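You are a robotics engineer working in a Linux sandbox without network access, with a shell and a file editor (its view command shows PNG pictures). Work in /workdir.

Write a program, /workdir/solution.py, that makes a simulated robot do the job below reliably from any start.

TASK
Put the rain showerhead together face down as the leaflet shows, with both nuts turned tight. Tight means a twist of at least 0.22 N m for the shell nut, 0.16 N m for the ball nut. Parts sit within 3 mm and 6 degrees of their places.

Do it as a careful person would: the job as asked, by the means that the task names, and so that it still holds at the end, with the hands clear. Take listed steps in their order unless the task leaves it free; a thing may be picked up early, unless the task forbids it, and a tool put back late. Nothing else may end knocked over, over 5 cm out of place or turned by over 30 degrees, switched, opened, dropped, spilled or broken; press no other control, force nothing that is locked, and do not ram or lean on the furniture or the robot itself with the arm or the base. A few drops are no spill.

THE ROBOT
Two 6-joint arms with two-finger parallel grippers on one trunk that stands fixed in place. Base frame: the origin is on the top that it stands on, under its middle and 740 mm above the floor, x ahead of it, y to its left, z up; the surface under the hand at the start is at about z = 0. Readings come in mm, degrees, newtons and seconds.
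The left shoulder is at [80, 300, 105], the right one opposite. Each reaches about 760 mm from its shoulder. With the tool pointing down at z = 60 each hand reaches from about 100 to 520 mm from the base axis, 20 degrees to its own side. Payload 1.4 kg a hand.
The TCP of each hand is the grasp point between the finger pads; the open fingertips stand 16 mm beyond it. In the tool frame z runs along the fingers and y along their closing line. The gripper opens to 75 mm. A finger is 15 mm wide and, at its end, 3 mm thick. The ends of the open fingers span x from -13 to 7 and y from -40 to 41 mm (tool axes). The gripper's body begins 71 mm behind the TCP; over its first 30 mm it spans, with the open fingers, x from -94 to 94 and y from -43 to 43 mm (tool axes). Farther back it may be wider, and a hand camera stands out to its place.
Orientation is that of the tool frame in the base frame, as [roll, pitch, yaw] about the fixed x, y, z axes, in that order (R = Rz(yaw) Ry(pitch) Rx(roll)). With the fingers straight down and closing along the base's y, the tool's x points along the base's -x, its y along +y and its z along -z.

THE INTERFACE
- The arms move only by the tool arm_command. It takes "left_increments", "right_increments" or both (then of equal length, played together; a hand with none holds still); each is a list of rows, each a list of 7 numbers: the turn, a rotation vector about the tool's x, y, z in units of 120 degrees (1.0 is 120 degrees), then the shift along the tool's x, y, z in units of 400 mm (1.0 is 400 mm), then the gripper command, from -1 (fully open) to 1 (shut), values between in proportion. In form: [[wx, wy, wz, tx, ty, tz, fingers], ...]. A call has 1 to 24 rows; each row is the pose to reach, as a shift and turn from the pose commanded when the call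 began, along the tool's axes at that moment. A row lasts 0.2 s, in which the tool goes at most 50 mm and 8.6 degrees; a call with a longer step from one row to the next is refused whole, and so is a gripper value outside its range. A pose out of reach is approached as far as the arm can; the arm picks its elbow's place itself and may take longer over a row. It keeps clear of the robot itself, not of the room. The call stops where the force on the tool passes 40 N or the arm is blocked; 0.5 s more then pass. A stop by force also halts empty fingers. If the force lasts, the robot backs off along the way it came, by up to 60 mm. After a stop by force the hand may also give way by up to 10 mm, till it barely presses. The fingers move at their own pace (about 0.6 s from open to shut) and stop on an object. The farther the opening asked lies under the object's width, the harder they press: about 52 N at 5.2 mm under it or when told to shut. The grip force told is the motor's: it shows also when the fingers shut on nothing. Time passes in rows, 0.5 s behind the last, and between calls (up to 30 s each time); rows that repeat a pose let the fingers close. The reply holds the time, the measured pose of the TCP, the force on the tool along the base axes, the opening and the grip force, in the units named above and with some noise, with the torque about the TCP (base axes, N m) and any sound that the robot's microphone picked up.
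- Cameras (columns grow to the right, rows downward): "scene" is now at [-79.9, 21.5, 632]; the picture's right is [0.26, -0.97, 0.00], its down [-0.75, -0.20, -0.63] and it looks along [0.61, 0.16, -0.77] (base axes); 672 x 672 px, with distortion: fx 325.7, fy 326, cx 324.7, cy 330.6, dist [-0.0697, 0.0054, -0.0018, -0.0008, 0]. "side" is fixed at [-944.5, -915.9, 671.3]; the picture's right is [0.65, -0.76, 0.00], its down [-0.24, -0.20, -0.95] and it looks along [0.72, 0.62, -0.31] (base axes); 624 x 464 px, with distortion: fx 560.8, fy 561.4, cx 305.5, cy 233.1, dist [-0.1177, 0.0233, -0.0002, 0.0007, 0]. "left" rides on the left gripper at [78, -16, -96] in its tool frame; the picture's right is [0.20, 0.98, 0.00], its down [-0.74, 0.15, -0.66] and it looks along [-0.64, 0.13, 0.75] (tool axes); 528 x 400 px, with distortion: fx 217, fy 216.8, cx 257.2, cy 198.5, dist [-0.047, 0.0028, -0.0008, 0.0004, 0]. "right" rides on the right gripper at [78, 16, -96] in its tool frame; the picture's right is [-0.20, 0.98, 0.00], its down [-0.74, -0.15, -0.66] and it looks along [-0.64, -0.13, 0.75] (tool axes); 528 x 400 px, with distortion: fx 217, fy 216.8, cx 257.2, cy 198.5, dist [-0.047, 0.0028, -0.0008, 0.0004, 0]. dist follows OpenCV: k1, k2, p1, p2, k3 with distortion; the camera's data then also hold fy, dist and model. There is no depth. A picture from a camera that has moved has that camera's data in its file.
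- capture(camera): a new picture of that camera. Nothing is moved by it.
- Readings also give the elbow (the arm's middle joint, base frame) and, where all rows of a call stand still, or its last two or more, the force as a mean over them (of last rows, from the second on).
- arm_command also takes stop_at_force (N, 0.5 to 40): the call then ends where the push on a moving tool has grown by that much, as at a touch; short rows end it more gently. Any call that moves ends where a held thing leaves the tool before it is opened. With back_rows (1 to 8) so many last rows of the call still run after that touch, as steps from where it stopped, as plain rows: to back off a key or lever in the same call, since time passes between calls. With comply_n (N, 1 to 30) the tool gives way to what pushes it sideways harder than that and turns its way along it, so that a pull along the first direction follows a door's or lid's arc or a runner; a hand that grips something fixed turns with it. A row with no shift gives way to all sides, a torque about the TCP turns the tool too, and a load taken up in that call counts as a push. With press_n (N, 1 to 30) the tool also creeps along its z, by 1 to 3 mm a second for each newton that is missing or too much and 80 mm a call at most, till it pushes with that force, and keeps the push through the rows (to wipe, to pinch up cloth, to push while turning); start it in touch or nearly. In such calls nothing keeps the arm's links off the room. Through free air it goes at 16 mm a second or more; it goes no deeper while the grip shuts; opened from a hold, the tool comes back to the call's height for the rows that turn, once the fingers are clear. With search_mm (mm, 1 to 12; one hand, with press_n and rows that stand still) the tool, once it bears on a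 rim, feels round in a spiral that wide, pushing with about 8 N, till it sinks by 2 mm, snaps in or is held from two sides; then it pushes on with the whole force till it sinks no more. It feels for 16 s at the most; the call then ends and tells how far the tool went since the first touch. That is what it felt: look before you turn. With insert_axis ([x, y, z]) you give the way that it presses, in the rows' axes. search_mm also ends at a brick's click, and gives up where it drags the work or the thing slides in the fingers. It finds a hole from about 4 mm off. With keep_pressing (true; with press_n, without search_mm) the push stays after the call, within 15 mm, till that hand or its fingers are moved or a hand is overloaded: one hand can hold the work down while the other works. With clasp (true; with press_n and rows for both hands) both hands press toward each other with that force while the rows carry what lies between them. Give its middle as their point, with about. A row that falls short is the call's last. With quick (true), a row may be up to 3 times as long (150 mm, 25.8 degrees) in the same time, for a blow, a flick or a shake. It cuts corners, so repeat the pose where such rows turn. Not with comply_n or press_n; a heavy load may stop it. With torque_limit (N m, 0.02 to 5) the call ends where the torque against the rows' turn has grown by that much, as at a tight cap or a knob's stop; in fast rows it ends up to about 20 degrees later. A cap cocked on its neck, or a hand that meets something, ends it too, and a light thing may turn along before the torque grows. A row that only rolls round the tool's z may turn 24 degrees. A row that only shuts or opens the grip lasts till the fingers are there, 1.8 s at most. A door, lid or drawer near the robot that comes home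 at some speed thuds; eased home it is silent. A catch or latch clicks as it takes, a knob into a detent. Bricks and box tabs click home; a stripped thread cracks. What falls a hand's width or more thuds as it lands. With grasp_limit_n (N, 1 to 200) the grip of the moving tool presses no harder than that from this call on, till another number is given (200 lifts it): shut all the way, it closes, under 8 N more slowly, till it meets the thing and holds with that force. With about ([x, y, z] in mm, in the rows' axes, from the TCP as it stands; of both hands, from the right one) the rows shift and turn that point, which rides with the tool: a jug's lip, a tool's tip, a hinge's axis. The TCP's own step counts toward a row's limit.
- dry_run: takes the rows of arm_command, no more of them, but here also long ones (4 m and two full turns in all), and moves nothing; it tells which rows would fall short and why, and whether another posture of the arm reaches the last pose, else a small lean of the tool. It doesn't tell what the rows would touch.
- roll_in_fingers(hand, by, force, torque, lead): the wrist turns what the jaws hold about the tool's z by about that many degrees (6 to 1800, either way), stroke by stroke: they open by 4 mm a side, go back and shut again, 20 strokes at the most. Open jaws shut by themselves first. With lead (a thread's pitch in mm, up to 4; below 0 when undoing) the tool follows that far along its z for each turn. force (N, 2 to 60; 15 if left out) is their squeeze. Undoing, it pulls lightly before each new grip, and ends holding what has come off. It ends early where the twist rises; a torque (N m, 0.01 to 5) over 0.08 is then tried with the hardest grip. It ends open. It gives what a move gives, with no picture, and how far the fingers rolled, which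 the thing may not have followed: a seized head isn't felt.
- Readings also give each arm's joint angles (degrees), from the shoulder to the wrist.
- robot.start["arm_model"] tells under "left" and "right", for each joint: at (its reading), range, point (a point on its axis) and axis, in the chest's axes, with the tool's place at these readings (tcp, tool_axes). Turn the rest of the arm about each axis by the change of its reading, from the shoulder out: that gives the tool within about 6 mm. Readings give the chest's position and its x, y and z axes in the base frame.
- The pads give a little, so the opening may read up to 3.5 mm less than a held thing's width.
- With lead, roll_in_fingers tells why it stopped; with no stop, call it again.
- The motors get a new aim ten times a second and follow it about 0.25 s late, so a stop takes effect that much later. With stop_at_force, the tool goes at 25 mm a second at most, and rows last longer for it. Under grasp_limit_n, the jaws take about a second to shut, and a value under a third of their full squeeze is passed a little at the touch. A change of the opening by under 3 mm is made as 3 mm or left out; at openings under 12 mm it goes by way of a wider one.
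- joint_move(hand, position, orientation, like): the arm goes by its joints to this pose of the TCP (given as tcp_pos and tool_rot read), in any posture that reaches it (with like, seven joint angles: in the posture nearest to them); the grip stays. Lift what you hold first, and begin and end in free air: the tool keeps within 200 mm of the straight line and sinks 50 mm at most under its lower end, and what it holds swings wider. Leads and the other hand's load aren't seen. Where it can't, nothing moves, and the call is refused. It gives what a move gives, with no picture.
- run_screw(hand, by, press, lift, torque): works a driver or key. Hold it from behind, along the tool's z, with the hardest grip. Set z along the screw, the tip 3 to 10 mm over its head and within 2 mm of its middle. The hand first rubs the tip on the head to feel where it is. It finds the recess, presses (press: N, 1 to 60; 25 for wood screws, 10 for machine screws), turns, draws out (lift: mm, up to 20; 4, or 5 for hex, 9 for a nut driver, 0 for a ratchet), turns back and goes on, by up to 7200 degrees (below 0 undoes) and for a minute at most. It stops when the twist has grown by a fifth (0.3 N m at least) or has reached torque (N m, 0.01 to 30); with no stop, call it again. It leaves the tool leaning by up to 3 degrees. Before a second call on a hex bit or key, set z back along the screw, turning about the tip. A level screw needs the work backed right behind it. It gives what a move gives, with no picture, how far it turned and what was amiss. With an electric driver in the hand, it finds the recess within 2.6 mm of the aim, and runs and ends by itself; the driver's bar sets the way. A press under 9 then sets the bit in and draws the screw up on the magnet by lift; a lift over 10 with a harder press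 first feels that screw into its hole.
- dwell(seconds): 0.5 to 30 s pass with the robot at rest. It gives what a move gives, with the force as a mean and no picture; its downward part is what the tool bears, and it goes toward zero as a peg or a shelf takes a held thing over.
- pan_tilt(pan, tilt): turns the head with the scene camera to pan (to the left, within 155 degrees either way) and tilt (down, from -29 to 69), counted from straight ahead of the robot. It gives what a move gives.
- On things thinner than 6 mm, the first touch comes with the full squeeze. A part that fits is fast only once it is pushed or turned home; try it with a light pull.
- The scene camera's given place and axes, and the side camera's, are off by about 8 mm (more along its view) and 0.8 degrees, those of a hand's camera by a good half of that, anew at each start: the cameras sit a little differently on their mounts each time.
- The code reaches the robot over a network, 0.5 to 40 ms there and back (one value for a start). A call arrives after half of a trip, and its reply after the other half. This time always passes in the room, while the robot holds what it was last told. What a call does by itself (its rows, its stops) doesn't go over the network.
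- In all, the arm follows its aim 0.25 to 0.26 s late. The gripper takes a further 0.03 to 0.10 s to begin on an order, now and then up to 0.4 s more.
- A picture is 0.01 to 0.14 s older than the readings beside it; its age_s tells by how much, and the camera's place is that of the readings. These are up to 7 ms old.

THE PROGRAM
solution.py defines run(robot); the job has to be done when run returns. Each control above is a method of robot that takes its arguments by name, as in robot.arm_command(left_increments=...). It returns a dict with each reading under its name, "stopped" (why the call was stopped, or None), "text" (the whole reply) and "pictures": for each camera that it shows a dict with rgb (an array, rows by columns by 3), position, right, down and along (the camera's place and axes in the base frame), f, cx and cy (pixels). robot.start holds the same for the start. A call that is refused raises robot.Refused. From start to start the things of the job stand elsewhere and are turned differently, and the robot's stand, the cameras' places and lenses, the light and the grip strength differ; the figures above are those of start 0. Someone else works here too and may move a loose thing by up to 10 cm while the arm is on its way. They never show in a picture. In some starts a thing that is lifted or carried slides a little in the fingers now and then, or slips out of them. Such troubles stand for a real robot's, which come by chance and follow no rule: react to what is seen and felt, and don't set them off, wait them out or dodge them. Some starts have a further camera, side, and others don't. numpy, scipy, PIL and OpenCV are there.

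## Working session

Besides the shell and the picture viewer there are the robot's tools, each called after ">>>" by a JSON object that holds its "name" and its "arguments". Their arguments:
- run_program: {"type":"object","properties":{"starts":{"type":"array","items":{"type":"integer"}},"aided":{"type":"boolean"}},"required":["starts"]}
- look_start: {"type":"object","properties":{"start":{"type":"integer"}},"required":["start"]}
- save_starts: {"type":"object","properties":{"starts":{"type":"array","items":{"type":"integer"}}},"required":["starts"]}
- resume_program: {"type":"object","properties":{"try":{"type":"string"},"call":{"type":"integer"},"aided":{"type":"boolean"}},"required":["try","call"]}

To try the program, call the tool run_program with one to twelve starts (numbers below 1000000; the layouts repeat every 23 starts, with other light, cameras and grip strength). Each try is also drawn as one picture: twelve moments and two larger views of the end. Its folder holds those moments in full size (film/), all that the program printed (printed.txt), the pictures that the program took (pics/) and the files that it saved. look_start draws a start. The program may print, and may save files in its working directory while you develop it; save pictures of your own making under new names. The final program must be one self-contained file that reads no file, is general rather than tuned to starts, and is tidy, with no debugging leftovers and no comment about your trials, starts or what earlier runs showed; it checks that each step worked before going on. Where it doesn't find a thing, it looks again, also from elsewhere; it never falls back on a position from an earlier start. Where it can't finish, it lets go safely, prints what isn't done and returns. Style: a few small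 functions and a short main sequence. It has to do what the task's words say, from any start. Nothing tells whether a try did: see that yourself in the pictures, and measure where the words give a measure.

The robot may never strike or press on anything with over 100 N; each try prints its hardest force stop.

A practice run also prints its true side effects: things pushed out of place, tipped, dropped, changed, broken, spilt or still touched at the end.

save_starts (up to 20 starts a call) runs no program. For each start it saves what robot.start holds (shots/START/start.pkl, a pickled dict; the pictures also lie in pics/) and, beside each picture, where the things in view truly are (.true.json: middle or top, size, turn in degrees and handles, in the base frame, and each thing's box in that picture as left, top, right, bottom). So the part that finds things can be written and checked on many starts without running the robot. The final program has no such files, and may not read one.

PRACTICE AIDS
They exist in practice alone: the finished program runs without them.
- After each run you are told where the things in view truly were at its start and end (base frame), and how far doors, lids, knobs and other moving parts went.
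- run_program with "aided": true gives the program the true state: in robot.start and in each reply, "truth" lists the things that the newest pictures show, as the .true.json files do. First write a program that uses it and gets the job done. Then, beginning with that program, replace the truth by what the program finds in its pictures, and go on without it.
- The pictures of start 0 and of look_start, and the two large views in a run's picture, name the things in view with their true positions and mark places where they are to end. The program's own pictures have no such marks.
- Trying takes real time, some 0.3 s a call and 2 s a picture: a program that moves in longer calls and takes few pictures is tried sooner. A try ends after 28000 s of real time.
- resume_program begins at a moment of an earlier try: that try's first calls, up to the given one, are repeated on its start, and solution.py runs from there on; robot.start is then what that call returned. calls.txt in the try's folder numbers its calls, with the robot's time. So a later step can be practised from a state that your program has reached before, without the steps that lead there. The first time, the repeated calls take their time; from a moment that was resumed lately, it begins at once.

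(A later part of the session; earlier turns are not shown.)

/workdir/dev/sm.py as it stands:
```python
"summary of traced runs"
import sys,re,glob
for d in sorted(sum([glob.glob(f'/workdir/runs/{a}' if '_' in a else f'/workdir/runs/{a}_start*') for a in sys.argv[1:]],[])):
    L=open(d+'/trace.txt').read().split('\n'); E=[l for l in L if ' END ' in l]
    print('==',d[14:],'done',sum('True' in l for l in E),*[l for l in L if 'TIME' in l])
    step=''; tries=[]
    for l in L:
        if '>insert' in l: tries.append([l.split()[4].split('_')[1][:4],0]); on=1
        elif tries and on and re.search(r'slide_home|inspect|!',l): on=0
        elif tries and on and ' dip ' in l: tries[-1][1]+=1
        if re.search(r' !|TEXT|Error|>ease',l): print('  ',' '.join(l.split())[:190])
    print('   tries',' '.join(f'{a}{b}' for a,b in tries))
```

>>> {"name": "run_program", "arguments": {"starts": [3,37,38,39,17,18,20,21,22,33], "aided": true}}

```text
start 3: the program ran to its end; ended at 1415 s after 1042 calls; force stops 0; side effects: none; picture: runs/046_start3/film.png
truly, at the start (base frame, mm): face plate middle [383.0, 180.0, 38.0], turned -92.0 degrees; nozzle pad middle [259.0, 297.0, 10.0], turned 100.0 degrees; nozzle pad middle [170.0, 25.0, 10.0], turned -38.0 degrees; nozzle pad middle [360.0, -222.0, 10.0], turned 145.0 degrees; nozzle pad middle [541.0, 176.0, 10.0], turned -175.0 degrees; nozzle pad middle [454.0, -299.0, 10.0], turned 104.0 degrees; nozzle pad middle [262.0, -225.0, 10.0], turned 87.0 degrees; jet ring middle [321.0, -64.0, 4.0], turned 130.0 degrees; spreader disc middle [369.0, 459.0, 7.0], turned -7.0 degrees; stem seal middle [151.0, -158.0, 4.0], turned 122.0 degrees; back shell middle [551.0, 643.0, 17.0], turned 61.0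 degrees; flow limiter middle [536.0, -149.0, 6.0], turned 8.0 degrees; ball seat middle [235.0, -109.0, 5.0], turned -10.0 degrees; ball joint middle [611.0, 242.0, 20.0], turned -147.0 degrees; inlet strainer middle [300.0, 656.0, 8.0], turned 28.0 degrees; shell nut middle [562.0, 402.0, 5.0], turned -127.0 degrees
truly, at the end (base frame, mm): face plate middle [233.0, 13.0, 38.0], turned 34.0 degrees; nozzle pad middle [190.0, 34.0, 13.0], turned 154.0 degrees; nozzle pad middle [193.0, -15.0, 13.0], turned -148.0 degrees; nozzle pad middle [274.0, 42.0, 13.0], turned 35.0 degrees; nozzle pad middle [278.0, -9.0, 13.0], turned -27.0 degrees; nozzle pad middle [231.0, 63.0, 13.0], turned 94.0 degrees; nozzle pad middle [238.0, -37.0, 13.0], turned -86.0 degrees; jet ring middle [234.0, 12.0, 7.0], turned -56.0 degrees; spreader disc middle [233.0, 13.0, 19.0], turned 94.0 degrees; stem seal middle [234.0, 13.0, 30.0], turned -44.0 degrees; back shell middle [233.0, 13.0, 31.0], turned 138.0 degrees; flow limiter middle [234.0, 13.0, 74.0], turned -54.0 degrees; ball seat middle [234.0, 13.0, 81.0], turned -136.0 degrees; ball joint middle [234.0, 12.0, 101.0], turned 46.0 degrees; inlet strainer middle [233.0, 13.0, 121.0], turned -99.0 degrees; shell nut middle [233.0, 13.0, 54.0], turned -44.0 degrees
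nozzle pad: the nozzle pad is not where it was
flow limiter: the flow limiter sits too high in the fingers
ball joint: the left arm stopped: stopped in row 4 (left hand): the held thing left the tool; the commanded pose is now the measured one
ball nut: the ball nut is not where it was

start 37: the program ran to its end; ended at 2070 s after 1658 calls; force stops 0; side effects: none; picture: runs/046_start37/film.png
truly, at the start (base frame, mm): face plate middle [436.0, 119.0, 38.0], turned -148.0 degrees; nozzle pad middle [332.0, 339.0, 10.0], turned -37.0 degrees; nozzle pad middle [363.0, 236.0, 10.0], turned 61.0 degrees; nozzle pad middle [378.0, -266.0, 10.0], turned 106.0 degrees; nozzle pad middle [325.0, -156.0, 10.0], turned 152.0 degrees; nozzle pad middle [299.0, -35.0, 10.0], turned 110.0 degrees; nozzle pad middle [155.0, -119.0, 10.0], turned 18.0 degrees; jet ring middle [196.0, -11.0, 4.0], turned -116.0 degrees; spreader disc middle [442.0, 438.0, 7.0], turned 11.0 degrees; stem seal middle [116.0, 85.0, 4.0], turned 62.0 degrees; back shell middle [822.0, 379.0, 17.0], turned 140.0 degrees; flow limiter middle [431.0, -35.0, 6.0], turned 148.0 degrees; ball seat middle [72.0, -60.0, 5.0], turned -12.0 degrees; ball joint middle [629.0, 438.0, 20.0], turned -111.0 degrees; inlet strainer middle [674.0, 508.0, 8.0], turned -144.0 degrees; shell nut middle [556.0, 222.0, 5.0], turned 67.0 degrees
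truly, at the end (base frame, mm): face plate middle [229.0, 11.0, 38.0], turned 109.0 degrees; nozzle pad middle [182.0, 20.0, 13.0], turned 169.0 degrees; nozzle pad middle [278.0, 2.0, 13.0], turned -12.0 degrees; nozzle pad middle [197.0, -27.0, 13.0], turned -133.0 degrees; nozzle pad middle [245.0, -36.0, 13.0], turned -70.0 degrees; jet ring middle [230.0, 10.0, 7.0], turned 170.0 degrees; spreader disc middle [229.0, 11.0, 19.0], turned -131.0 degrees; stem seal middle [230.0, 11.0, 30.0], turned 10.0 degrees; back shell middle [229.0, 10.0, 31.0], turned 10.0 degrees; flow limiter middle [229.0, 10.0, 74.0], turned -164.0 degrees; ball seat middle [229.0, 10.0, 81.0], turned -98.0 degrees; ball joint middle [228.0, 9.0, 101.0], turned 157.0 degrees; inlet strainer middle [674.0, 508.0, 8.0], turned -144.0 degrees; shell nut middle [229.0, 11.0, 54.0], turned -72.0 degrees; ball nut middle [743.0, 219.0, 17.0], turned 52.0 degrees; leaflet middle [541.0, -120.0, 133.0], turned -85.0 degrees
nozzle pad: the nozzle pad is not where it was
nozzle pad: the nozzle pad is not where it was
flow limiter: the flow limiter is not where it was
flow limiter: the flow limiter sits too high in the fingers
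ball seat: the right arm stopped: out of reach
ball seat: the right arm stopped: out of reach
ball nut: the ball nut is not where it was
ball nut: the ball nut is nowhere to be seen
ball nut: the ball nut is nowhere to be seen
ball nut: the ball nut is nowhere to be seen
ball nut: the ball nut is nowhere to be seen
ball nut: the ball nut is nowhere to be seen
ball nut: the ball nut is nowhere to be seen
Not fitted: ball nut, inlet strainer

start 38: the program ran to its end; ended at 1161 s after 821 calls; force stops 0; side effects: none; picture: runs/046_start38/film.png
truly, at the start (base frame, mm): face plate middle [327.0, 81.0, 38.0], turned -2.0 degrees; nozzle pad middle [433.0, 256.0, 10.0], turned -163.0 degrees; nozzle pad middle [312.0, -149.0, 10.0], turned 77.0 degrees; nozzle pad middle [274.0, -61.0, 10.0], turned -16.0 degrees; nozzle pad middle [88.0, 95.0, 10.0], turned 70.0 degrees; nozzle pad middle [127.0, -186.0, 10.0], turned -97.0 degrees; nozzle pad middle [464.0, -261.0, 10.0], turned 22.0 degrees; jet ring middle [543.0, 179.0, 4.0], turned 107.0 degrees; spreader disc middle [252.0, 379.0, 7.0], turned -49.0 degrees; stem seal middle [566.0, -182.0, 4.0], turned 99.0 degrees; back shell middle [528.0, 552.0, 17.0], turned 41.0 degrees; flow limiter middle [470.0, 33.0, 6.0], turned -48.0 degrees; ball seat middle [488.0, -60.0, 5.0], turned -54.0 degrees; ball joint middle [609.0, 273.0, 20.0], turned 122.0 degrees; inlet strainer middle [393.0, 378.0, 8.0], turned 55.0 degrees; shell nut middle [591.0, 353.0, 5.0], turned 39.0 degrees
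truly, at the end (base frame, mm): face plate middle [229.0, 15.0, 38.0], turned 160.0 degrees; nozzle pad middle [267.0, 47.0, 13.0], turned 40.0 degrees; nozzle pad middle [276.0, -1.0, 13.0], turned -20.0 degrees; nozzle pad middle [183.0, 32.0, 13.0], turned 161.0 degrees; nozzle pad middle [239.0, -34.0, 13.0], turned -80.0 degrees; nozzle pad middle [221.0, 64.0, 13.0], turned 102.0 degrees; nozzle pad middle [192.0, -16.0, 13.0], turned -140.0 degrees; jet ring middle [229.0, 16.0, 7.0], turned -112.0 degrees; spreader disc middle [230.0, 15.0, 19.0], turned 40.0 degrees; stem seal middle [229.0, 16.0, 30.0], turned -33.0 degrees; back shell middle [229.0, 15.0, 31.0], turned 170.0 degrees; flow limiter middle [229.0, 15.0, 74.0], turned 179.0 degrees; ball seat middle [230.0, 15.0, 81.0], turned -128.0 degrees; ball joint middle [230.0, 15.0, 101.0], turned -54.0 degrees; inlet strainer middle [230.0, 16.0, 121.0], turned -23.0 degrees; shell nut middle [229.0, 15.0, 54.0], turned 150.0 degrees
nozzle pad: the right arm stopped: out of reach
flow limiter: the flow limiter sits too high in the fingers

start 39: the program ran to its end; ended at 1848 s after 1509 calls; force stops 0; side effects: none; picture: runs/046_start39/film.png
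truly, at the start (base frame, mm): face plate middle [441.0, 211.0, 38.0], turned 47.0 degrees; nozzle pad middle [391.0, -45.0, 10.0], turned 157.0 degrees; nozzle pad middle [126.0, -39.0, 10.0], turned -145.0 degrees; nozzle pad middle [274.0, -23.0, 10.0], turned 145.0 degrees; nozzle pad middle [568.0, 116.0, 10.0], turned 36.0 degrees; nozzle pad middle [232.0, 114.0, 10.0], turned 97.0 degrees; nozzle pad middle [241.0, -133.0, 10.0], turned -152.0 degrees; jet ring middle [335.0, 72.0, 4.0], turned 81.0 degrees; spreader disc middle [281.0, 395.0, 7.0], turned -117.0 degrees; stem seal middle [458.0, -72.0, 4.0], turned 124.0 degrees; back shell middle [681.0, 452.0, 17.0], turned -123.0 degrees; flow limiter middle [377.0, -129.0, 6.0], turned -6.0 degrees; ball seat middle [184.0, -194.0, 5.0], turned -174.0 degrees; ball joint middle [609.0, 216.0, 20.0], turned -154.0 degrees; inlet strainer middle [499.0, 360.0, 8.0], turned -30.0 degrees; shell nut middle [270.0, 242.0, 5.0], turned 84.0 degrees
truly, at the end (base frame, mm): face plate middle [231.0, 9.0, 38.0], turned -78.0 degrees; nozzle pad middle [220.0, 57.0, 13.0], turned 103.0 degrees; nozzle pad middle [242.0, -39.0, 13.0], turned -78.0 degrees; nozzle pad middle [279.0, -5.0, 13.0], turned -18.0 degrees; nozzle pad middle [196.0, -25.0, 13.0], turned -138.0 degrees; nozzle pad middle [268.0, 42.0, 13.0], turned 42.0 degrees; nozzle pad middle [184.0, 24.0, 13.0], turned 162.0 degrees; jet ring middle [231.0, 8.0, 7.0], turned -43.0 degrees; spreader disc middle [232.0, 9.0, 19.0], turned 103.0 degrees; stem seal middle [231.0, 8.0, 30.0], turned 73.0 degrees; back shell middle [231.0, 9.0, 31.0], turned 100.0 degrees; flow limiter middle [232.0, 9.0, 74.0], turned 37.0 degrees; ball seat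 middle [232.0, 9.0, 81.0], turned -135.0 degrees; ball joint middle [232.0, 8.0, 101.0], turned 159.0 degrees; inlet strainer middle [499.0, 360.0, 8.0], turned -30.0 degrees; shell nut middle [231.0, 9.0, 54.0], turned -47.0 degrees
flow limiter: the flow limiter sits too high in the fingers
ball nut: the ball nut is not where it was
ball nut: the ball nut is nowhere to be seen
ball nut: the ball nut is nowhere to be seen
ball nut: the ball nut is nowhere to be seen
ball nut: the ball nut is nowhere to be seen
ball nut: the ball nut is nowhere to be seen
ball nut: the ball nut is nowhere to be seen
Not fitted: ball nut, inlet strainer

start 17: the program ran to its end; ended at 1170 s after 842 calls; force stops 0; side effects: none; picture: runs/046_start17/film.png
truly, at the start (base frame, mm): face plate middle [396.0, 81.0, 38.0], turned -76.0 degrees; nozzle pad middle [386.0, -61.0, 10.0], turned -138.0 degrees; nozzle pad middle [199.0, -148.0, 10.0], turned -81.0 degrees; nozzle pad middle [516.0, -52.0, 10.0], turned 120.0 degrees; nozzle pad middle [375.0, 274.0, 10.0], turned 3.0 degrees; nozzle pad middle [212.0, 7.0, 10.0], turned -19.0 degrees; nozzle pad middle [422.0, -166.0, 10.0], turned -167.0 degrees; jet ring middle [518.0, 185.0, 4.0], turned 90.0 degrees; spreader disc middle [168.0, 170.0, 7.0], turned -167.0 degrees; stem seal middle [612.0, -318.0, 4.0], turned 89.0 degrees; back shell middle [275.0, 507.0, 17.0], turned 169.0 degrees; flow limiter middle [426.0, -295.0, 6.0], turned -57.0 degrees; ball seat middle [277.0, -159.0, 5.0], turned -63.0 degrees; ball joint middle [304.0, 237.0, 20.0], turned -53.0 degrees; inlet strainer middle [228.0, 332.0, 8.0], turned -21.0 degrees; shell nut middle [557.0, 84.0, 5.0], turned -38.0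 degrees
truly, at the end (base frame, mm): face plate middle [230.0, 12.0, 38.0], turned 74.0 degrees; nozzle pad middle [244.0, 60.0, 13.0], turned 73.0 degrees; nozzle pad middle [217.0, -36.0, 13.0], turned -105.0 degrees; nozzle pad middle [265.0, -24.0, 13.0], turned -46.0 degrees; nozzle pad middle [183.0, 0.0, 13.0], turned -166.0 degrees; nozzle pad middle [196.0, 47.0, 13.0], turned 135.0 degrees; jet ring middle [230.0, 12.0, 7.0], turned -137.0 degrees; spreader disc middle [230.0, 11.0, 19.0], turned -45.0 degrees; back shell middle [230.0, 11.0, 31.0], turned -120.0 degrees; flow limiter middle [230.0, 12.0, 74.0], turned -101.0 degrees; ball seat middle [231.0, 12.0, 81.0], turned -145.0 degrees; ball joint middle [231.0, 12.0, 101.0], turned 150.0 degrees; inlet strainer middle [231.0, 13.0, 121.0], turned -118.0 degrees; shell nut middle [230.0, 12.0, 54.0], turned 89.0 degrees; ball nut middle [230.0, 12.0, 83.0], turned 8.0 degrees
ball joint: the ball joint does not sit right

start 18: the program ran to its end; ended at 1352 s after 924 calls; force stops 0; side effects: none; picture: runs/046_start18/film.png
truly, at the start (base frame, mm): face plate middle [297.0, 252.0, 38.0], turned 179.0 degrees; nozzle pad middle [429.0, -8.0, 10.0], turned -165.0 degrees; nozzle pad middle [247.0, 20.0, 10.0], turned 160.0 degrees; nozzle pad middle [536.0, -122.0, 10.0], turned 158.0 degrees; nozzle pad middle [420.0, -115.0, 10.0], turned 47.0 degrees; nozzle pad middle [461.0, 116.0, 10.0], turned -28.0 degrees; nozzle pad middle [346.0, 7.0, 10.0], turned 79.0 degrees; jet ring middle [386.0, 439.0, 4.0], turned -130.0 degrees; spreader disc middle [117.0, 486.0, 7.0], turned -136.0 degrees; stem seal middle [442.0, 325.0, 4.0], turned -74.0 degrees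; back shell middle [440.0, 711.0, 17.0], turned -2.0 degrees; flow limiter middle [539.0, 317.0, 6.0], turned -93.0 degrees; ball seat middle [75.0, 160.0, 5.0], turned -150.0 degrees; ball joint middle [277.0, 461.0, 20.0], turned 157.0 degrees; inlet strainer middle [119.0, 616.0, 8.0], turned -132.0 degrees; shell nut middle [386.0, 565.0, 5.0], turned -9.0 degrees
truly, at the end (base frame, mm): face plate middle [227.0, 9.0, 38.0], turned -52.0 degrees; nozzle pad middle [245.0, 55.0, 13.0], turned 68.0 degrees; nozzle pad middle [276.0, 16.0, 13.0], turned 8.0 degrees; nozzle pad middle [209.0, -36.0, 13.0], turned -112.0 degrees; nozzle pad middle [179.0, 2.0, 13.0], turned -172.0 degrees; nozzle pad middle [257.0, -29.0, 13.0], turned -52.0 degrees; jet ring middle [227.0, 8.0, 7.0], turned -42.0 degrees; spreader disc middle [228.0, 9.0, 19.0], turned -52.0 degrees; stem seal middle [227.0, 8.0, 30.0], turned 53.0 degrees; back shell middle [228.0, 8.0, 31.0], turned 83.0 degrees; flow limiter middle [228.0, 9.0, 74.0], turned 103.0 degrees; ball seat middle [227.0, 9.0, 81.0], turned 97.0 degrees; ball joint middle [227.0, 9.0, 101.0], turned -42.0 degrees; inlet strainer middle [227.0, 9.0, 121.0], turned 82.0 degrees; shell nut middle [227.0, 9.0, 54.0], turned 69.0 degrees; ball nut middle [227.0, 9.0, 83.0], turned 40.0 degrees
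jet ring: the jet ring has turned in the fingers
jet ring: the left arm stopped: out of reach
nozzle pad: the nozzle pad is not where it was

start 20: the program ran to its end; ended at 1256 s after 933 calls; force stops 0; side effects: none; picture: runs/046_start20/film.png
truly, at the start (base frame, mm): face plate middle [396.0, 236.0, 38.0], turned -103.0 degrees; nozzle pad middle [570.0, 252.0, 10.0], turned -79.0 degrees; nozzle pad middle [190.0, 170.0, 10.0], turned 128.0 degrees; nozzle pad middle [388.0, -236.0, 10.0], turned -119.0 degrees; nozzle pad middle [152.0, -233.0, 10.0], turned 82.0 degrees; nozzle pad middle [328.0, -29.0, 10.0], turned 176.0 degrees; nozzle pad middle [444.0, 86.0, 10.0], turned 150.0 degrees; jet ring middle [113.0, 58.0, 4.0], turned -98.0 degrees; spreader disc middle [404.0, 443.0, 7.0], turned 174.0 degrees; stem seal middle [235.0, -72.0, 4.0], turned 115.0 degrees; back shell middle [329.0, 729.0, 17.0], turned -120.0 degrees; flow limiter middle [515.0, 93.0, 6.0], turned 49.0 degrees; ball seat middle [587.0, -37.0, 5.0], turned -95.0 degrees; ball joint middle [469.0, 606.0, 20.0], turned 71.0 degrees; inlet strainer middle [538.0, 542.0, 8.0], turned 87.0 degrees; shell nut middle [577.0, 385.0, 5.0], turned -18.0 degrees
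truly, at the end (base frame, mm): face plate middle [235.0, 7.0, 38.0], turned 7.0 degrees; nozzle pad middle [205.0, 46.0, 13.0], turned 128.0 degrees; nozzle pad middle [264.0, -33.0, 13.0], turned -54.0 degrees; nozzle pad middle [255.0, 52.0, 13.0], turned 67.0 degrees; nozzle pad middle [284.0, 14.0, 13.0], turned 8.0 degrees; nozzle pad middle [216.0, -39.0, 13.0], turned -113.0 degrees; jet ring middle [235.0, 7.0, 7.0], turned 91.0 degrees; spreader disc middle [235.0, 7.0, 19.0], turned -113.0 degrees; stem seal middle [235.0, 7.0, 30.0], turned -78.0 degrees; back shell middle [235.0, 6.0, 31.0], turned -77.0 degrees; flow limiter middle [235.0, 7.0, 74.0], turned -88.0 degrees; ball seat middle [235.0, 7.0, 81.0], turned 158.0 degrees; ball joint middle [235.0, 7.0, 101.0], turned -141.0 degrees; inlet strainer middle [235.0, 7.0, 121.0], turned -12.0 degrees; shell nut middle [235.0, 7.0, 54.0], turned 78.0 degrees; ball nut middle [235.0, 7.0, 83.0], turned -137.0 degrees
nozzle pad: the left arm stopped: out of reach
nozzle pad: the hands are not clear
nozzle pad: the nozzle pad is not where it was

start 21: the program ran to its end; ended at 1917 s after 1570 calls; force stops 0; side effects: none; picture: runs/046_start21/film.png
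truly, at the start (base frame, mm): face plate middle [464.0, 213.0, 38.0], turned -134.0 degrees; nozzle pad middle [275.0, 6.0, 10.0], turned -15.0 degrees; nozzle pad middle [325.0, 320.0, 10.0], turned 148.0 degrees; nozzle pad middle [167.0, 43.0, 10.0], turned -96.0 degrees; nozzle pad middle [544.0, 90.0, 10.0], turned -12.0 degrees; nozzle pad middle [278.0, -283.0, 10.0], turned -30.0 degrees; nozzle pad middle [246.0, -101.0, 10.0], turned 61.0 degrees; jet ring middle [269.0, 230.0, 4.0], turned 31.0 degrees; spreader disc middle [372.0, 502.0, 7.0], turned -31.0 degrees; stem seal middle [132.0, -66.0, 4.0], turned 5.0 degrees; back shell middle [808.0, 344.0, 17.0], turned -10.0 degrees; flow limiter middle [43.0, 95.0, 6.0], turned 128.0 degrees; ball seat middle [349.0, -82.0, 5.0], turned -147.0 degrees; ball joint middle [641.0, 496.0, 20.0], turned -157.0 degrees; inlet strainer middle [540.0, 704.0, 8.0], turned 156.0 degrees; shell nut middle [430.0, 6.0, 5.0], turned -134.0 degrees
truly, at the end (base frame, mm): face plate middle [229.0, 9.0, 38.0], turned 111.0 degrees; nozzle pad middle [212.0, 56.0, 13.0], turned 111.0 degrees; nozzle pad middle [180.0, 17.0, 13.0], turned 170.0 degrees; nozzle pad middle [199.0, -29.0, 13.0], turned -129.0 degrees; nozzle pad middle [246.0, -38.0, 13.0], turned -68.0 degrees; nozzle pad middle [260.0, 46.0, 13.0], turned 51.0 degrees; jet ring middle [229.0, 8.0, 7.0], turned -78.0 degrees; spreader disc middle [229.0, 8.0, 19.0], turned 170.0 degrees; stem seal middle [229.0, 8.0, 30.0], turned -87.0 degrees; back shell middle [228.0, 8.0, 31.0], turned -136.0 degrees; flow limiter middle [229.0, 8.0, 74.0], turned 72.0 degrees; ball seat middle [229.0, 8.0, 81.0], turned -133.0 degrees; ball joint middle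 [229.0, 7.0, 101.0], turned 139.0 degrees; inlet strainer middle [540.0, 704.0, 8.0], turned 156.0 degrees; shell nut middle [229.0, 9.0, 54.0], turned 129.0 degrees; ball nut middle [660.0, 479.0, 17.0], turned 104.0 degrees
ball nut: the ball nut is out of reach
ball nut: the ball nut is nowhere to be seen
ball nut: the ball nut is not where it was
ball nut: the ball nut is nowhere to be seen
ball nut: the ball nut is nowhere to be seen
ball nut: the ball nut is nowhere to be seen
ball nut: the ball nut is nowhere to be seen
Not fitted: ball nut, inlet strainer

start 22: the program ran to its end; ended at 1380 s after 1002 calls; force stops 0; side effects: none; picture: runs/046_start22/film.png
truly, at the start (base frame, mm): face plate middle [389.0, -8.0, 38.0], turned 153.0 degrees; nozzle pad middle [236.0, 89.0, 10.0], turned 91.0 degrees; nozzle pad middle [158.0, -217.0, 10.0], turned -7.0 degrees; nozzle pad middle [247.0, -338.0, 10.0], turned -101.0 degrees; nozzle pad middle [278.0, -162.0, 10.0], turned -9.0 degrees; nozzle pad middle [195.0, 22.0, 10.0], turned 92.0 degrees; nozzle pad middle [497.0, -262.0, 10.0], turned -9.0 degrees; jet ring middle [207.0, -67.0, 4.0], turned 91.0 degrees; spreader disc middle [359.0, 216.0, 7.0], turned -20.0 degrees; stem seal middle [335.0, -475.0, 4.0], turned -179.0 degrees; back shell middle [437.0, 425.0, 17.0], turned 3.0 degrees; flow limiter middle [492.0, -337.0, 6.0], turned 41.0 degrees; ball seat middle [504.0, -386.0, 5.0], turned 80.0 degrees; ball joint middle [524.0, 231.0, 20.0], turned -175.0 degrees; inlet strainer middle [591.0, 177.0, 8.0], turned -168.0 degrees; shell nut middle [542.0, 130.0, 5.0], turned -84.0 degrees
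truly, at the end (base frame, mm): face plate middle [228.0, 16.0, 38.0], turned -43.0 degrees; nozzle pad middle [264.0, -19.0, 13.0], turned -43.0 degrees; nozzle pad middle [218.0, -31.0, 13.0], turned -103.0 degrees; nozzle pad middle [193.0, 50.0, 13.0], turned 137.0 degrees; nozzle pad middle [182.0, 2.0, 13.0], turned -164.0 degrees; nozzle pad middle [240.0, 65.0, 13.0], turned 77.0 degrees; nozzle pad middle [276.0, 31.0, 13.0], turned 16.0 degrees; jet ring middle [228.0, 16.0, 7.0], turned -83.0 degrees; spreader disc middle [228.0, 16.0, 19.0], turned 136.0 degrees; stem seal middle [229.0, 16.0, 30.0], turned 98.0 degrees; back shell middle [229.0, 16.0, 31.0], turned 97.0 degrees; flow limiter middle [228.0, 16.0, 74.0], turned -3.0 degrees; ball seat middle [228.0, 17.0, 81.0], turned 49.0 degrees; ball joint middle [229.0, 17.0, 101.0], turned 14.0 degrees; inlet strainer middle [228.0, 17.0, 121.0], turned 150.0 degrees; shell nut middle [228.0, 16.0, 54.0], turned 40.0 degrees
jet ring: the right arm stopped: stopped in row 10 (right hand): the held thing left the tool; the commanded pose is now the measured one
jet ring: the jet ring is not where it was
jet ring: the right arm stopped: stopped in row 8 (right hand): the held thing left the tool; the commanded pose is now the measured one
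nozzle pad: the right arm stopped: out of reach
flow limiter: the flow limiter sits too high in the fingers

start 33: the program ran to its end; ended at 1229 s after 864 calls; force stops 0; side effects: none; picture: runs/046_start33/film.png
truly, at the start (base frame, mm): face plate middle [270.0, 83.0, 38.0], turned -101.0 degrees; nozzle pad middle [469.0, -135.0, 10.0], turned -162.0 degrees; nozzle pad middle [210.0, -76.0, 10.0], turned -56.0 degrees; nozzle pad middle [376.0, -112.0, 10.0], turned 17.0 degrees; nozzle pad middle [441.0, -311.0, 10.0], turned 65.0 degrees; nozzle pad middle [585.0, -163.0, 10.0], turned -4.0 degrees; nozzle pad middle [491.0, -227.0, 10.0], turned 80.0 degrees; jet ring middle [275.0, -257.0, 4.0], turned 105.0 degrees; spreader disc middle [228.0, 372.0, 7.0], turned 129.0 degrees; stem seal middle [559.0, 181.0, 4.0], turned 60.0 degrees; back shell middle [640.0, 456.0, 17.0], turned 91.0 degrees; flow limiter middle [576.0, -306.0, 6.0], turned -93.0 degrees; ball seat middle [567.0, 59.0, 5.0], turned -47.0 degrees; ball joint middle [464.0, 18.0, 20.0], turned 110.0 degrees; inlet strainer middle [391.0, 97.0, 8.0], turned 125.0 degrees; shell nut middle [473.0, 158.0, 5.0], turned 24.0 degrees
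truly, at the end (base frame, mm): face plate middle [244.0, 10.0, 38.0], turned 51.0 degrees; nozzle pad middle [276.0, 48.0, 13.0], turned 52.0 degrees; nozzle pad middle [195.0, 17.0, 13.0], turned 170.0 degrees; nozzle pad middle [213.0, -28.0, 13.0], turned -129.0 degrees; nozzle pad middle [261.0, -36.0, 13.0], turned -69.0 degrees; nozzle pad middle [227.0, 56.0, 13.0], turned 111.0 degrees; nozzle pad middle [293.0, 3.0, 13.0], turned -9.0 degrees; jet ring middle [244.0, 9.0, 7.0], turned -21.0 degrees; spreader disc middle [244.0, 10.0, 19.0], turned 171.0 degrees; stem seal middle [244.0, 9.0, 30.0], turned 174.0 degrees; back shell middle [243.0, 10.0, 31.0], turned -173.0 degrees; flow limiter middle [244.0, 10.0, 74.0], turned -135.0 degrees; ball seat middle [244.0, 10.0, 81.0], turned 176.0 degrees; ball joint middle [244.0, 10.0, 101.0], turned -33.0 degrees; inlet strainer middle [245.0, 10.0, 121.0], turned 80.0 degrees; shell nut middle [244.0, 10.0, 54.0], turned 151.0 degrees
jet ring: the jet ring has turned in the fingers
```

```bash
cd /workdir && cp -r src bak/src_046; python dev/sm.py 046 | cut -c1-150 | grep -v "nowhere\|TEXT"; for s in 37 39 21; do echo == $s; grep -n "FOUND ball nut\|FORGET ball nut\|ball_nut (" runs/046_start$s/trace.txt | cut -c1-160; done
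```

```text
== 046_start17 done 16  842 1169 TIME real 1972.84 cpu 83.06
   678 920 !fit Trouble('the ball joint does not sit right')
   tries ring1 pad1 pad1 pad1 pad1 pad1 pad1 disc1 seal1 shel1 nut1 limi1 seat1 join1 nut1 stra1
== 046_start18 done 16  924 1350 TIME real 2116.46 cpu 99.43
   121 174 !insert Trouble('the jet ring has turned in the fingers')
   167 230 !slide_home Trouble('the left arm stopped: out of reach')
   179 254 >ease_home jet_ring jet_ring
   331 459 !take_hold Trouble('the nozzle pad is not where it was')
   tries ring1 ring2 pad1 pad1 pad1 pad1 pad1 pad1 disc1 seal1 shel1 nut1 limi1 seat1 join1 nut1 stra1
== 046_start20 done 16  933 1255 TIME real 2043.90 cpu 88.01
   142 180 !fit Trouble('the left arm stopped: out of reach')
   149 185 !recover Trouble('the hands are not clear')
   277 318 !take_hold Trouble('the nozzle pad is not where it was')
   tries ring1 pad1 pad1 pad1 pad1 pad1 pad1 disc2 seal1 shel1 nut1 limi1 seat1 join1 nut1 stra1
== 046_start21 done 14 1570 1916 TIME real 2313.20 cpu 152.54
   946 1228 !move Trouble('the ball nut is out of reach')
   960 1242 !find_in_place Trouble('the ball nut is not at its place')
   1085 1385 !take_hold Trouble('the ball nut is not where it was')
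   1100 1401 !find_in_place Trouble('the ball nut is not at its place')
   1220 1532 !find_in_place Trouble('the ball nut is not at its place')
   1340 1664 !find_in_place Trouble('the ball nut is not at its place')
   1460 1795 !find_in_place Trouble('the ball nut is not at its place')
   tries ring1 pad1 pad1 pad1 pad1 pad2 pad1 disc1 seal1 shel1 nut1 limi1 seat2 join1
== 046_start22 done 16 1002 1379 TIME real 2142.75 cpu 92.12
   150 205 !slide_home Trouble('the right arm stopped: stopped in row 10 (right hand): the held thing left the tool; the commanded pose is now the mea
   165 229 !take_hold Trouble('the jet ring is not where it was')
   215 282 !slide_home Trouble('the right arm stopped: stopped in row 8 (right hand): the held thing left the tool; the commanded pose is now the meas
   318 406 !poise Trouble('the right arm stopped: out of reach')
   774 1041 !insert Trouble('the flow limiter sits too high in the fingers')
   tries ring1 ring3 ring1 pad1 pad1 pad1 pad1 pad1 pad1 disc1 seal1 shel1 nut1 limi1 seat1 join1 nut1 stra1
== 046_start3 done 16 1042 1414 TIME real 2267.76 cpu 109.02
   229 293 !take_hold Trouble('the nozzle pad is not where it was')
   688 929 !insert Trouble('the flow limiter sits too high in the fingers')
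   745 1004 !fit Trouble('the left arm stopped: stopped in row 4 (left hand): the held thing left the tool; the commanded pose is now the measured one
   761 1021 !find_in_place Trouble('the ball joint is not at its place')
   846 1126 !take_hold Trouble('the ball nut is not where it was')
   862 1145 !find_in_place Trouble('the ball nut is not at its place')
   tries ring2 pad1 pad1 pad1 pad1 pad1 pad1 disc1 seal1 shel1 nut1 limi2 seat1 join1 nut1 stra2
== 046_start33 done 16  864 1228 TIME real 2009.01 cpu 89.50
   107 139 !insert Trouble('the jet ring has turned in the fingers')
   119 164 >ease_home jet_ring jet_ring
   tries ring2 pad1 pad1 pad1 pad1 pad1 pad1 disc1 seal1 shel1 nut1 limi1 seat1 join1 nut1 stra1
== 046_start37 done 14 1658 2068 TIME real 2406.31 cpu 158.19
   295 357 !take_hold Trouble('the nozzle pad is not where it was')
   343 418 !take_hold Trouble('the nozzle pad is not where it was')
   671 912 !take_hold Trouble('the flow limiter is not where it was')
   706 955 !insert Trouble('the flow limiter sits too high in the fingers')
   728 986 !poise Trouble('the right arm stopped: out of reach')
   744 1005 !poise Trouble('the right arm stopped: out of reach')
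   933 1257 !drag_nearer Trouble('the ball nut is not where it was')
   948 1275 !find_in_place Trouble('the ball nut is not at its place')
   1068 1410 !find_in_place Trouble('the ball nut is not at its place')
   1188 1544 !find_in_place Trouble('the ball nut is not at its place')
   1308 1677 !find_in_place Trouble('the ball nut is not at its place')
   1428 1812 !find_in_place Trouble('the ball nut is not at its place')
   1548 1946 !find_in_place Trouble('the ball nut is not at its place')
   tries ring2 pad1 pad1 pad1 pad1 pad1 pad1 disc1 seal1 shel1 nut1 limi1 seat1 join1
== 046_start38 done 16  821 1160 TIME real 1938.07 cpu 86.64
   189 243 !poise Trouble('the right arm stopped: out of reach')
   591 817 !insert Trouble('the flow limiter sits too high in the fingers')
   tries ring1 pad1 pad1 pad1 pad1 pad1 pad1 disc1 seal1 shel1 nut1 limi1 seat1 join1 nut1 stra1
== 046_start39 done 14 1509 1846 TIME real 2229.50 cpu 151.21
   655 877 !insert Trouble('the flow limiter sits too high in the fingers')
   784 1045 !take_hold Trouble('the ball nut is not where it was')
   799 1061 !find_in_place Trouble('the ball nut is not at its place')
   919 1194 !find_in_place Trouble('the ball nut is not at its place')
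   1039 1327 !find_in_place Trouble('the ball nut is not at its place')
   1159 1460 !find_in_place Trouble('the ball nut is not at its place')
   1279 1592 !find_in_place Trouble('the ball nut is not at its place')
   1399 1725 !find_in_place Trouble('the ball nut is not at its place')
   tries ring1 pad1 pad1 pad1 pad1 pad1 pad1 disc1 seal1 shel1 nut1 limi1 seat2 join1
== 37
18:  12   12  FOUND ball nut: est [771.2 234.9  15.9] tilt 0.0
878: 851 1145  choose_grasp ball_nut (15,25,0,35,-10) . = (200,0,0,None) [0]
937: 929 1243     FOUND ball nut: est [740.2 201.7  15.9] tilt 0.0 true [743 219  17] y52 t90
944: 933 1257    FORGET ball nut: est [740.2 201.7  15.9] tilt 0.0 true [743 219  17] y52 t90
959: 948 1275   FORGET ball nut: est [228.8   5.9 106.8] tilt 9.0 true [743 219  17] y52 t90
1053:1068 1410   FORGET ball nut: est [228.6   5.7 106.8] tilt 9.0 true [743 219  17] y52 t90
1147:1188 1544   FORGET ball nut: est [228.7   6.  106.8] tilt 9.0 true [743 219  17] y52 t90
1241:1308 1677   FORGET ball nut: est [228.8   5.8 103.8] tilt 9.0 true [743 219  17] y52 t90
1335:1428 1812   FORGET ball nut: est [228.7   6.  103.8] tilt 9.0 true [743 219  17] y52 t90
1429:1548 1946   FORGET ball nut: est [228.8   6.  103.8] tilt 9.0 true [743 219  17] y52 t90
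== 39
17:  12   12  FOUND ball nut: est [733.8 285.1  15.9] tilt 0.0
788: 747  989  choose_grasp ball_nut (15,25,0,35,-10) . = (200,0,0,None) [0]
814: 780 1036     FOUND ball nut: est [678.7 272.   15.9] tilt 0.0
816: 781 1041   choose_grasp ball_nut (15,25,0,35,42) . = (69.74,-2.59,47,L) [0]
817: 781 1041   >take_hold ball_nut (69.74,-2.59,47,L)
822: 784 1045    FORGET ball nut: est [678.7 272.   15.9] tilt 0.0
837: 799 1061   FORGET ball nut: est [232.7   5.6 125. ] tilt 9.0
931: 919 1194   FORGET ball nut: est [232.4   4.7 125. ] tilt 9.0
1025:1039 1327   FORGET ball nut: est [232.7   4.7 113. ] tilt 9.2
1119:1159 1460   FORGET ball nut: est [232.8   4.3 113. ] tilt 9.2
1213:1279 1592   FORGET ball nut: est [232.2   4.7 113. ] tilt 9.2
1307:1399 1725   FORGET ball nut: est [233.2   3.7 125. ] tilt 9.1
== 21
19:  12   12  FOUND ball nut: est [724.5 512.9  15.9] tilt 0.0
840: 830 1085  choose_grasp ball_nut (15,25,0,35,-10) . = (200,0,0,None) [0]
927: 946 1228   choose_grasp ball_nut (15,25,0,35,42) . = (63.79,9.36,25,R) [0]
940: 960 1242   FORGET ball nut: est [230.3   7.9 107. ] tilt 9.0 true [660 479  17] y104 t90
1039:1082 1381  choose_grasp ball_nut (15,25,0,35,-10) . = (20.37,45.38,15,R) [0]
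1040:1082 1381  >take_hold ball_nut (20.37,45.38,15,R)
1045:1085 1385   FORGET ball nut: est [233.4   7.1 103.9] tilt 7.2 true [660 479  17] y104 t90
1060:1100 1401   FORGET ball nut: est [230.7   7.8 128. ] tilt 8.9 true [660 479  17] y104 t90
1154:1220 1532   FORGET ball nut: est [230.6   7.9 107. ] tilt 9.0 true [660 479  17] y104 t90
1248:1340 1664   FORGET ball nut: est [230.9   7.8 107. ] tilt 9.1 true [660 479  17] y104 t90
1342:1460 1795   FORGET ball nut: est [231.2   7.7 131. ] tilt 8.9 true [660 479  17] y104 t90
```

```bash
cd /workdir && for d in runs/04[456]_start*; do l=$(grep ">take_hold flow_limiter" $d/trace.txt | sed 's/.*limiter//' | tr '\n' ' '); grep -h "\(dip\|press\) .*flow limiter" $d/trace.txt | python3 -c "
import sys,re
o=[]
for l in sys.stdin:
    v=re.findall(r'\[([^\]]*)\]',l); o.append(l.split()[2][0]+'(%s,%s)%s%s'%(*v[1].split()[::2],l.split('= ')[1].split()[0],l.split()[-1]))
if o: print('$d'[5:],'$l',*o[:5])"; done; dev/T 046_38 560 592 180 | grep -v "look [LR] .*faplat"
```

```text
044_start13  (9.62,11.58,15,R)  d(1.9,25.1)-6.85t0 p(1.9,25.2)-0.49t1
044_start14  (22.32,35.52,35,R)  d(5.3,20.2)-3.33t2 p(5.3,20.2)-3.38t2 p(5.3,20.2)2.66t3 p(5.3,20.2)3.01t3 p(5.3,20.2)0.91t3
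044_start4  (6.24,37.84,15,R)  d(0.7,21.9)-3.97t2 p(0.7,21.9)-4.11t2 p(0.7,21.9)3.02t2 p(0.7,21.9)3.01t2 p(0.7,21.9)2.64t2
044_start5  (7.36,44.47,15,R)  d(2.6,23.1)-6.34t0 p(2.6,23.2)1.63t2 p(2.6,23.2)1.09t2
044_start7  (19.38,-74.09,15,L)  (8.48,8.03,15,L)  d(2.8,19.6)1.58t3 d(1.6,22.4)-4.90t1 p(1.6,25.9)-0.84t1
045_start11  (49.53,16.26,25,R)  (8.24,32.18,15,R)  d(6.7,16.8)-0.63t1 p(6.7,16.8)-0.86t1 d(7.1,16.4)-0.43t2 p(7.1,16.4)-1.24t3 d(7.3,16.)-0.51t3
045_start12  (50.38,30.19,25,R)  d(6.1,24.3)-7.47t2 p(6.1,23.5)0.38t6
045_start19  (16.72,36.83,25,R)  d(3.2,27.9)-4.25t2 p(3.2,27.8)3.45t1 p(4.9,24.2)0.65t1
045_start6  (12.78,43.50,15,R)  (14.19,94.27,15,R)  d(2.8,24.1)-6.17t3 p(2.8,24.1)0.51t4
045_start8  (23.13,-30.12,35,L)  d(7.7,22.2)-5.90t1 p(7.7,22.2)0.57t2
045_start9  (10.10,-4.15,15,R)  d(2.2,23.4)-5.95t1 p(2.2,23.3)0.53t1
046_start17  (9.60,1.66,15,R)  d(1.1,22.1)-4.61t1 p(1.1,22.1)2.67t2 p(1.1,22.)2.11t2 p(1.2,22.2)1.77t2
046_start18  (42.47,1.96,15,L)  d(1.5,25.6)-7.19t2 p(1.5,25.6)0.35t3
046_start20  (48.38,-24.32,15,L)  d(2.4,25.1)-3.51t1 p(2.4,25.1)-7.57t1 p(2.5,25.)-0.55t1
046_start21  (18.38,-19.51,15,L)  d(2.7,21.8)-4.57t1 p(2.7,21.8)3.04t1 p(2.7,21.8)2.68t1 p(2.7,21.8)2.12t1
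046_start22  (22.77,-4.94,35,R)  d(5.2,19.8)-2.90t1 p(5.2,19.8)-3.30t1
046_start3  (45.12,17.27,15,R)  d(1.2,20.7)-2.88t3 p(1.2,20.7)-3.32t3 d(1.1,20.5)-2.89t4 p(1.1,20.5)-2.90t4
046_start33  (50.09,-0.45,25,R)  d(4.4,23.3)-6.13t2 p(4.4,23.3)1.27t4
046_start37  (21.70,34.89,35,R)  (25.48,50.81,35,R)  d(4.7,19.8)-2.06t2 p(4.7,19.8)-2.57t2
046_start38  (44.05,-33.31,15,L)  d(-0.3,19.6)-2.14t1 p(-0.3,19.6)-2.06t0
046_start39  (10.72,28.13,15,R)  d(7.7,16.3)-0.81t3 p(7.7,16.3)-0.63t3
 562 778 travel R [300.4 -250. 132.1] [1] [0.6 0.3 1.6]
 562 778 watch R 76 [1] [-29.3 -338.2 159.5]
 562 778 >inspect L shell_nut shell_nut
 564 778 find_in_place shell_nut shell_nut [0] (0.54,0.04,0.16) TRUE r 0.0 z [49.0, 60.0] y-98 t0 plate [229.0, 8.0] y-88
 564 778 CHECKPOINT 564 flow limiter
 564 778 >fit flow_limiter flow_limiter
 564 778 choose_grasp flow_limiter (15,25,0,35,-10) . = (44.05,-33.31,15,L) [0]
 564 778 >take_hold flow_limiter (44.05,-33.31,15,L)
 565 783 travel R [249.3 -316.6 140. ] [1] [-0.7 0. -1.2]
 566 787 travel L [467.5 31.7 56.2] [1] [-0.8 -0.7 -3.5]
 568 788 look L fllimi:0.84/1
 570 790 look L fllimi:0.78/1
 572 793 dip L [467.1 32.6 22.9] [1.2 0. 16. ] = 3.49 [1] [3.6 0. 0.6] [-1. 1.6 2. ] 
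 573 794 dip L [467.1 32.6 22.9] [1.2 0. 16. ] = -5.93 [1] [-6.1 -0.1 0.6] [-10.9 6.8 -2.1] 
 574 797 shut L 15 [1] 17.20 14.40
 574 797 take_hold = L [10]
 576 798 load 0.86/1/20 [0.3 -0.3 -0.3 -1.5 -0.2 -0. ]
 578 805 travel L [227.4 11. 108.9] [2] [0.5 0.5 -0.7]
 579 808 travel R [407.6 -157.2 132.1] [1] [-0.4 -0.6 -0.4]
 579 808 watch R 76 [1] [134.6 -290.6 157.3]
 580 808 load 0.77/5/20 [-0.3 0.1 0.4 1.3 0.8 0.1]
 581 808 >insert L flow_limiter 20
 583 810 load 0.70/2/19 [-0.2 0.2 0.2 0.6 0. -0.3]
 587 814 dip L [225.9 11.8 94.9] [-0.3 0.1 19.6] 9 = -2.14 [1] [-2.2 0.7 0.2] [-3.1 4.9 3.8] flow limiter: est [229.5 7. 79.5] tilt 1.4 true [229 9 81] y-69 t1
 589 817 press L [225.9 11.8 94.9] [-0.3 0.1 19.6] 6 = -2.06 [2] [-1.8 0.7 0.3] flow limiter: est [229.5 7.1 79.9] tilt 1.2 true [229 9 81] y-69 t0
 590 817 load 0.83/1/19 [-0.1 0.2 0.2 0.8 0.8 0. ]
 591 817 !insert Trouble('the flow limiter sits too high in the fingers')
 591 817 >recover . flow_limiter
```

```bash
cd /workdir && grep -h "TEXT" runs/046_*/trace.txt | grep -v "left the tool" | cut -c1-330; X=zzz dev/T 046_38 180 190 160; X=zzz dev/T 046_22 310 319 160;  X=zzz dev/T 046_20 132 152 160; X=zzz dev/T 046_37 722 729 160
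```

```text
 166  230   TEXT left hand out of reach, approached as far as the arm can: row 3 (row 3: the arm would meet the other arm; short by 9.0 mm and 1.0 degrees)
 141  179  TEXT left hand out of reach, approached as far as the arm can: row 3 (row 3: the arm would meet the robot's body; short by 6.0 mm and 0.0 degrees)
 144  181  TEXT left hand out of reach, approached as far as the arm can: row 2 (row 2: the arm would meet the robot's body; short by 7.0 mm and 0.0 degrees)
 146  183  TEXT left hand out of reach, approached as far as the arm can: row 2 (row 2: the arm would meet the robot's body; short by 8.0 mm and 0.0 degrees)
 148  185  TEXT left hand out of reach, approached as far as the arm can: row 2 (row 2: the arm would meet the robot's body; short by 7.0 mm and 0.0 degrees)
 317  405    TEXT right hand out of reach, approached as far as the arm can: row 2 (row 2: the arm would meet the robot's body; short by 5.0 mm and 0.0 degrees)
 727  986    TEXT right hand out of reach, approached as far as the arm can: row 2 (row 2: the arm would meet the robot's body; short by 7.0 mm and 2.0 degrees)
 743 1004    TEXT right hand out of reach, approached as far as the arm can: row 2 (row 2: the arm would meet the robot's body; short by 3.0 mm and 1.0 degrees)
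 188  242    TEXT right hand out of reach, approached as far as the arm can: row 3 (row 3: the arm would meet the robot's body; short by 6.0 mm and 0.0 degrees)
 183 230 choose_grasp nozzle_pad (15,25,0,35,-10) . = (21.50,-44.49,0,R) [5]
 183 230 >take_hold nozzle_pad (21.50,-44.49,0,R)
 184 234 travel L [249.3 316.6 140. ] [1] [-0.4 -0.9 0.3]
 185 239 travel R [125. -184.8 62.9] [1] [-0.5 -0.8 -0. ]
 187 241 look R
 187 241 look R nopad:0.89/0
 188 242 TEXT right hand out of reach, approached as far as the arm can: row 3 (row 3: the arm would meet the robot's body; short by 6.0 mm and 0.0 degrees)
 189 243 !poise Trouble('the right arm stopped: out of reach')
 189 243 >recover . nozzle_pad

 312 395 choose_grasp nozzle_pad (15,25,0,35,-10) . = (20.35,-49.50,0,R) [5]
 312 395 >take_hold nozzle_pad (20.35,-49.50,0,R)
 313 398 travel L [249.3 316.6 140. ] [1] [-2.9 1.4 2.3]
 314 402 travel R [156.9 -217. 64.7] [1] [1. 1.1 0.3]
 316 404 look R nopad:0.93/0
 316 404 look R nopad:0.89/0
 317 405 TEXT right hand out of reach, approached as far as the arm can: row 2 (row 2: the arm would meet the robot's body; short by 5.0 mm and 0.0 degrees)
 318 406 !poise Trouble('the right arm stopped: out of reach')
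 318 406 >recover . nozzle_pad

 132 160 choose_grasp nozzle_pad (15,25,0,35,-10) . = (25.99,-74.35,35,L) [8]
 132 160 >take_hold nozzle_pad (25.99,-74.35,35,L)
 133 167 travel R [249.3 -316.6 140. ] [1] [-0.8 1.5 -1.2]
 134 170 travel L [190. 176.8 65.9] [1] [3.2 -0.5 2.5]
 136 172 look L faplat:0.49/1 nopad:0.85/1 fllimi:0.88/1
 136 172 look L nopad:0.88/0
 137 174 poise L [190.3 177.1 27.3] [2.9 0. 16. ] 6 5 [1] [6.7 0.1 -0. ]
 138 174 look L nopad:0.84/0
 138 174 poise L [190.8 177.2 27.4] [2.9 0. 16. ] 6 0.80 [0] [6.5 -0.3 -0.4]
 139 175 dip L [190.8 177.2 26.9] [2.9 0. 16. ] = -0.47 [1] [-0.4 -0.7 -0.3] [-1.8 -1. 0.6] 
 140 178 shut L 6 [1] 12.10 5.10
 140 178 take_hold = L [8]
 141 179 TEXT left hand out of reach, approached as far as the arm can: row 3 (row 3: the arm would meet the robot's body; short by 6.0 mm and 0.0 degrees)
 142 180 !fit Trouble('the left arm stopped: out of reach')
 142 180 >recover . nozzle_pad
 144 181 TEXT left hand out of reach, approached as far as the arm can: row 2 (row 2: the arm would meet the robot's body; short by 7.0 mm and 0.0 degrees)
 146 183 TEXT left hand out of reach, approached as far as the arm can: row 2 (row 2: the arm would meet the robot's body; short by 8.0 mm and 0.0 degrees)
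 148 185 TEXT left hand out of reach, approached as far as the arm can: row 2 (row 2: the arm would meet the robot's body; short by 7.0 mm and 0.0 degrees)
 149 185 !recover Trouble('the hands are not clear')
 149 185 >recover . nozzle_pad
 151 187 >set_down L [302.8 170.9 0. ]
 152 191 travel L [296.5 173.5 51.1] [1] [1.3 -2. 8. ]

 722 982 travel R [75.9 -68.1 43.7] [1] [1.7 -0.7 -0.4]
 724 983 look R
 724 983 look R baseat:0.88/1
 725 984 poise R [78. -68.2 18.1] [2.9 0. 16. ] 6 5 [1] [6.6 0.1 -1.7]
 726 984 look R baseat:0.89/0
 727 986 TEXT right hand out of reach, approached as far as the arm can: row 2 (row 2: the arm would meet the robot's body; short by 7.0 mm and 2.0 degrees)
 728 986 !poise Trouble('the right arm stopped: out of reach')
 728 986 >recover . ball_seat
```

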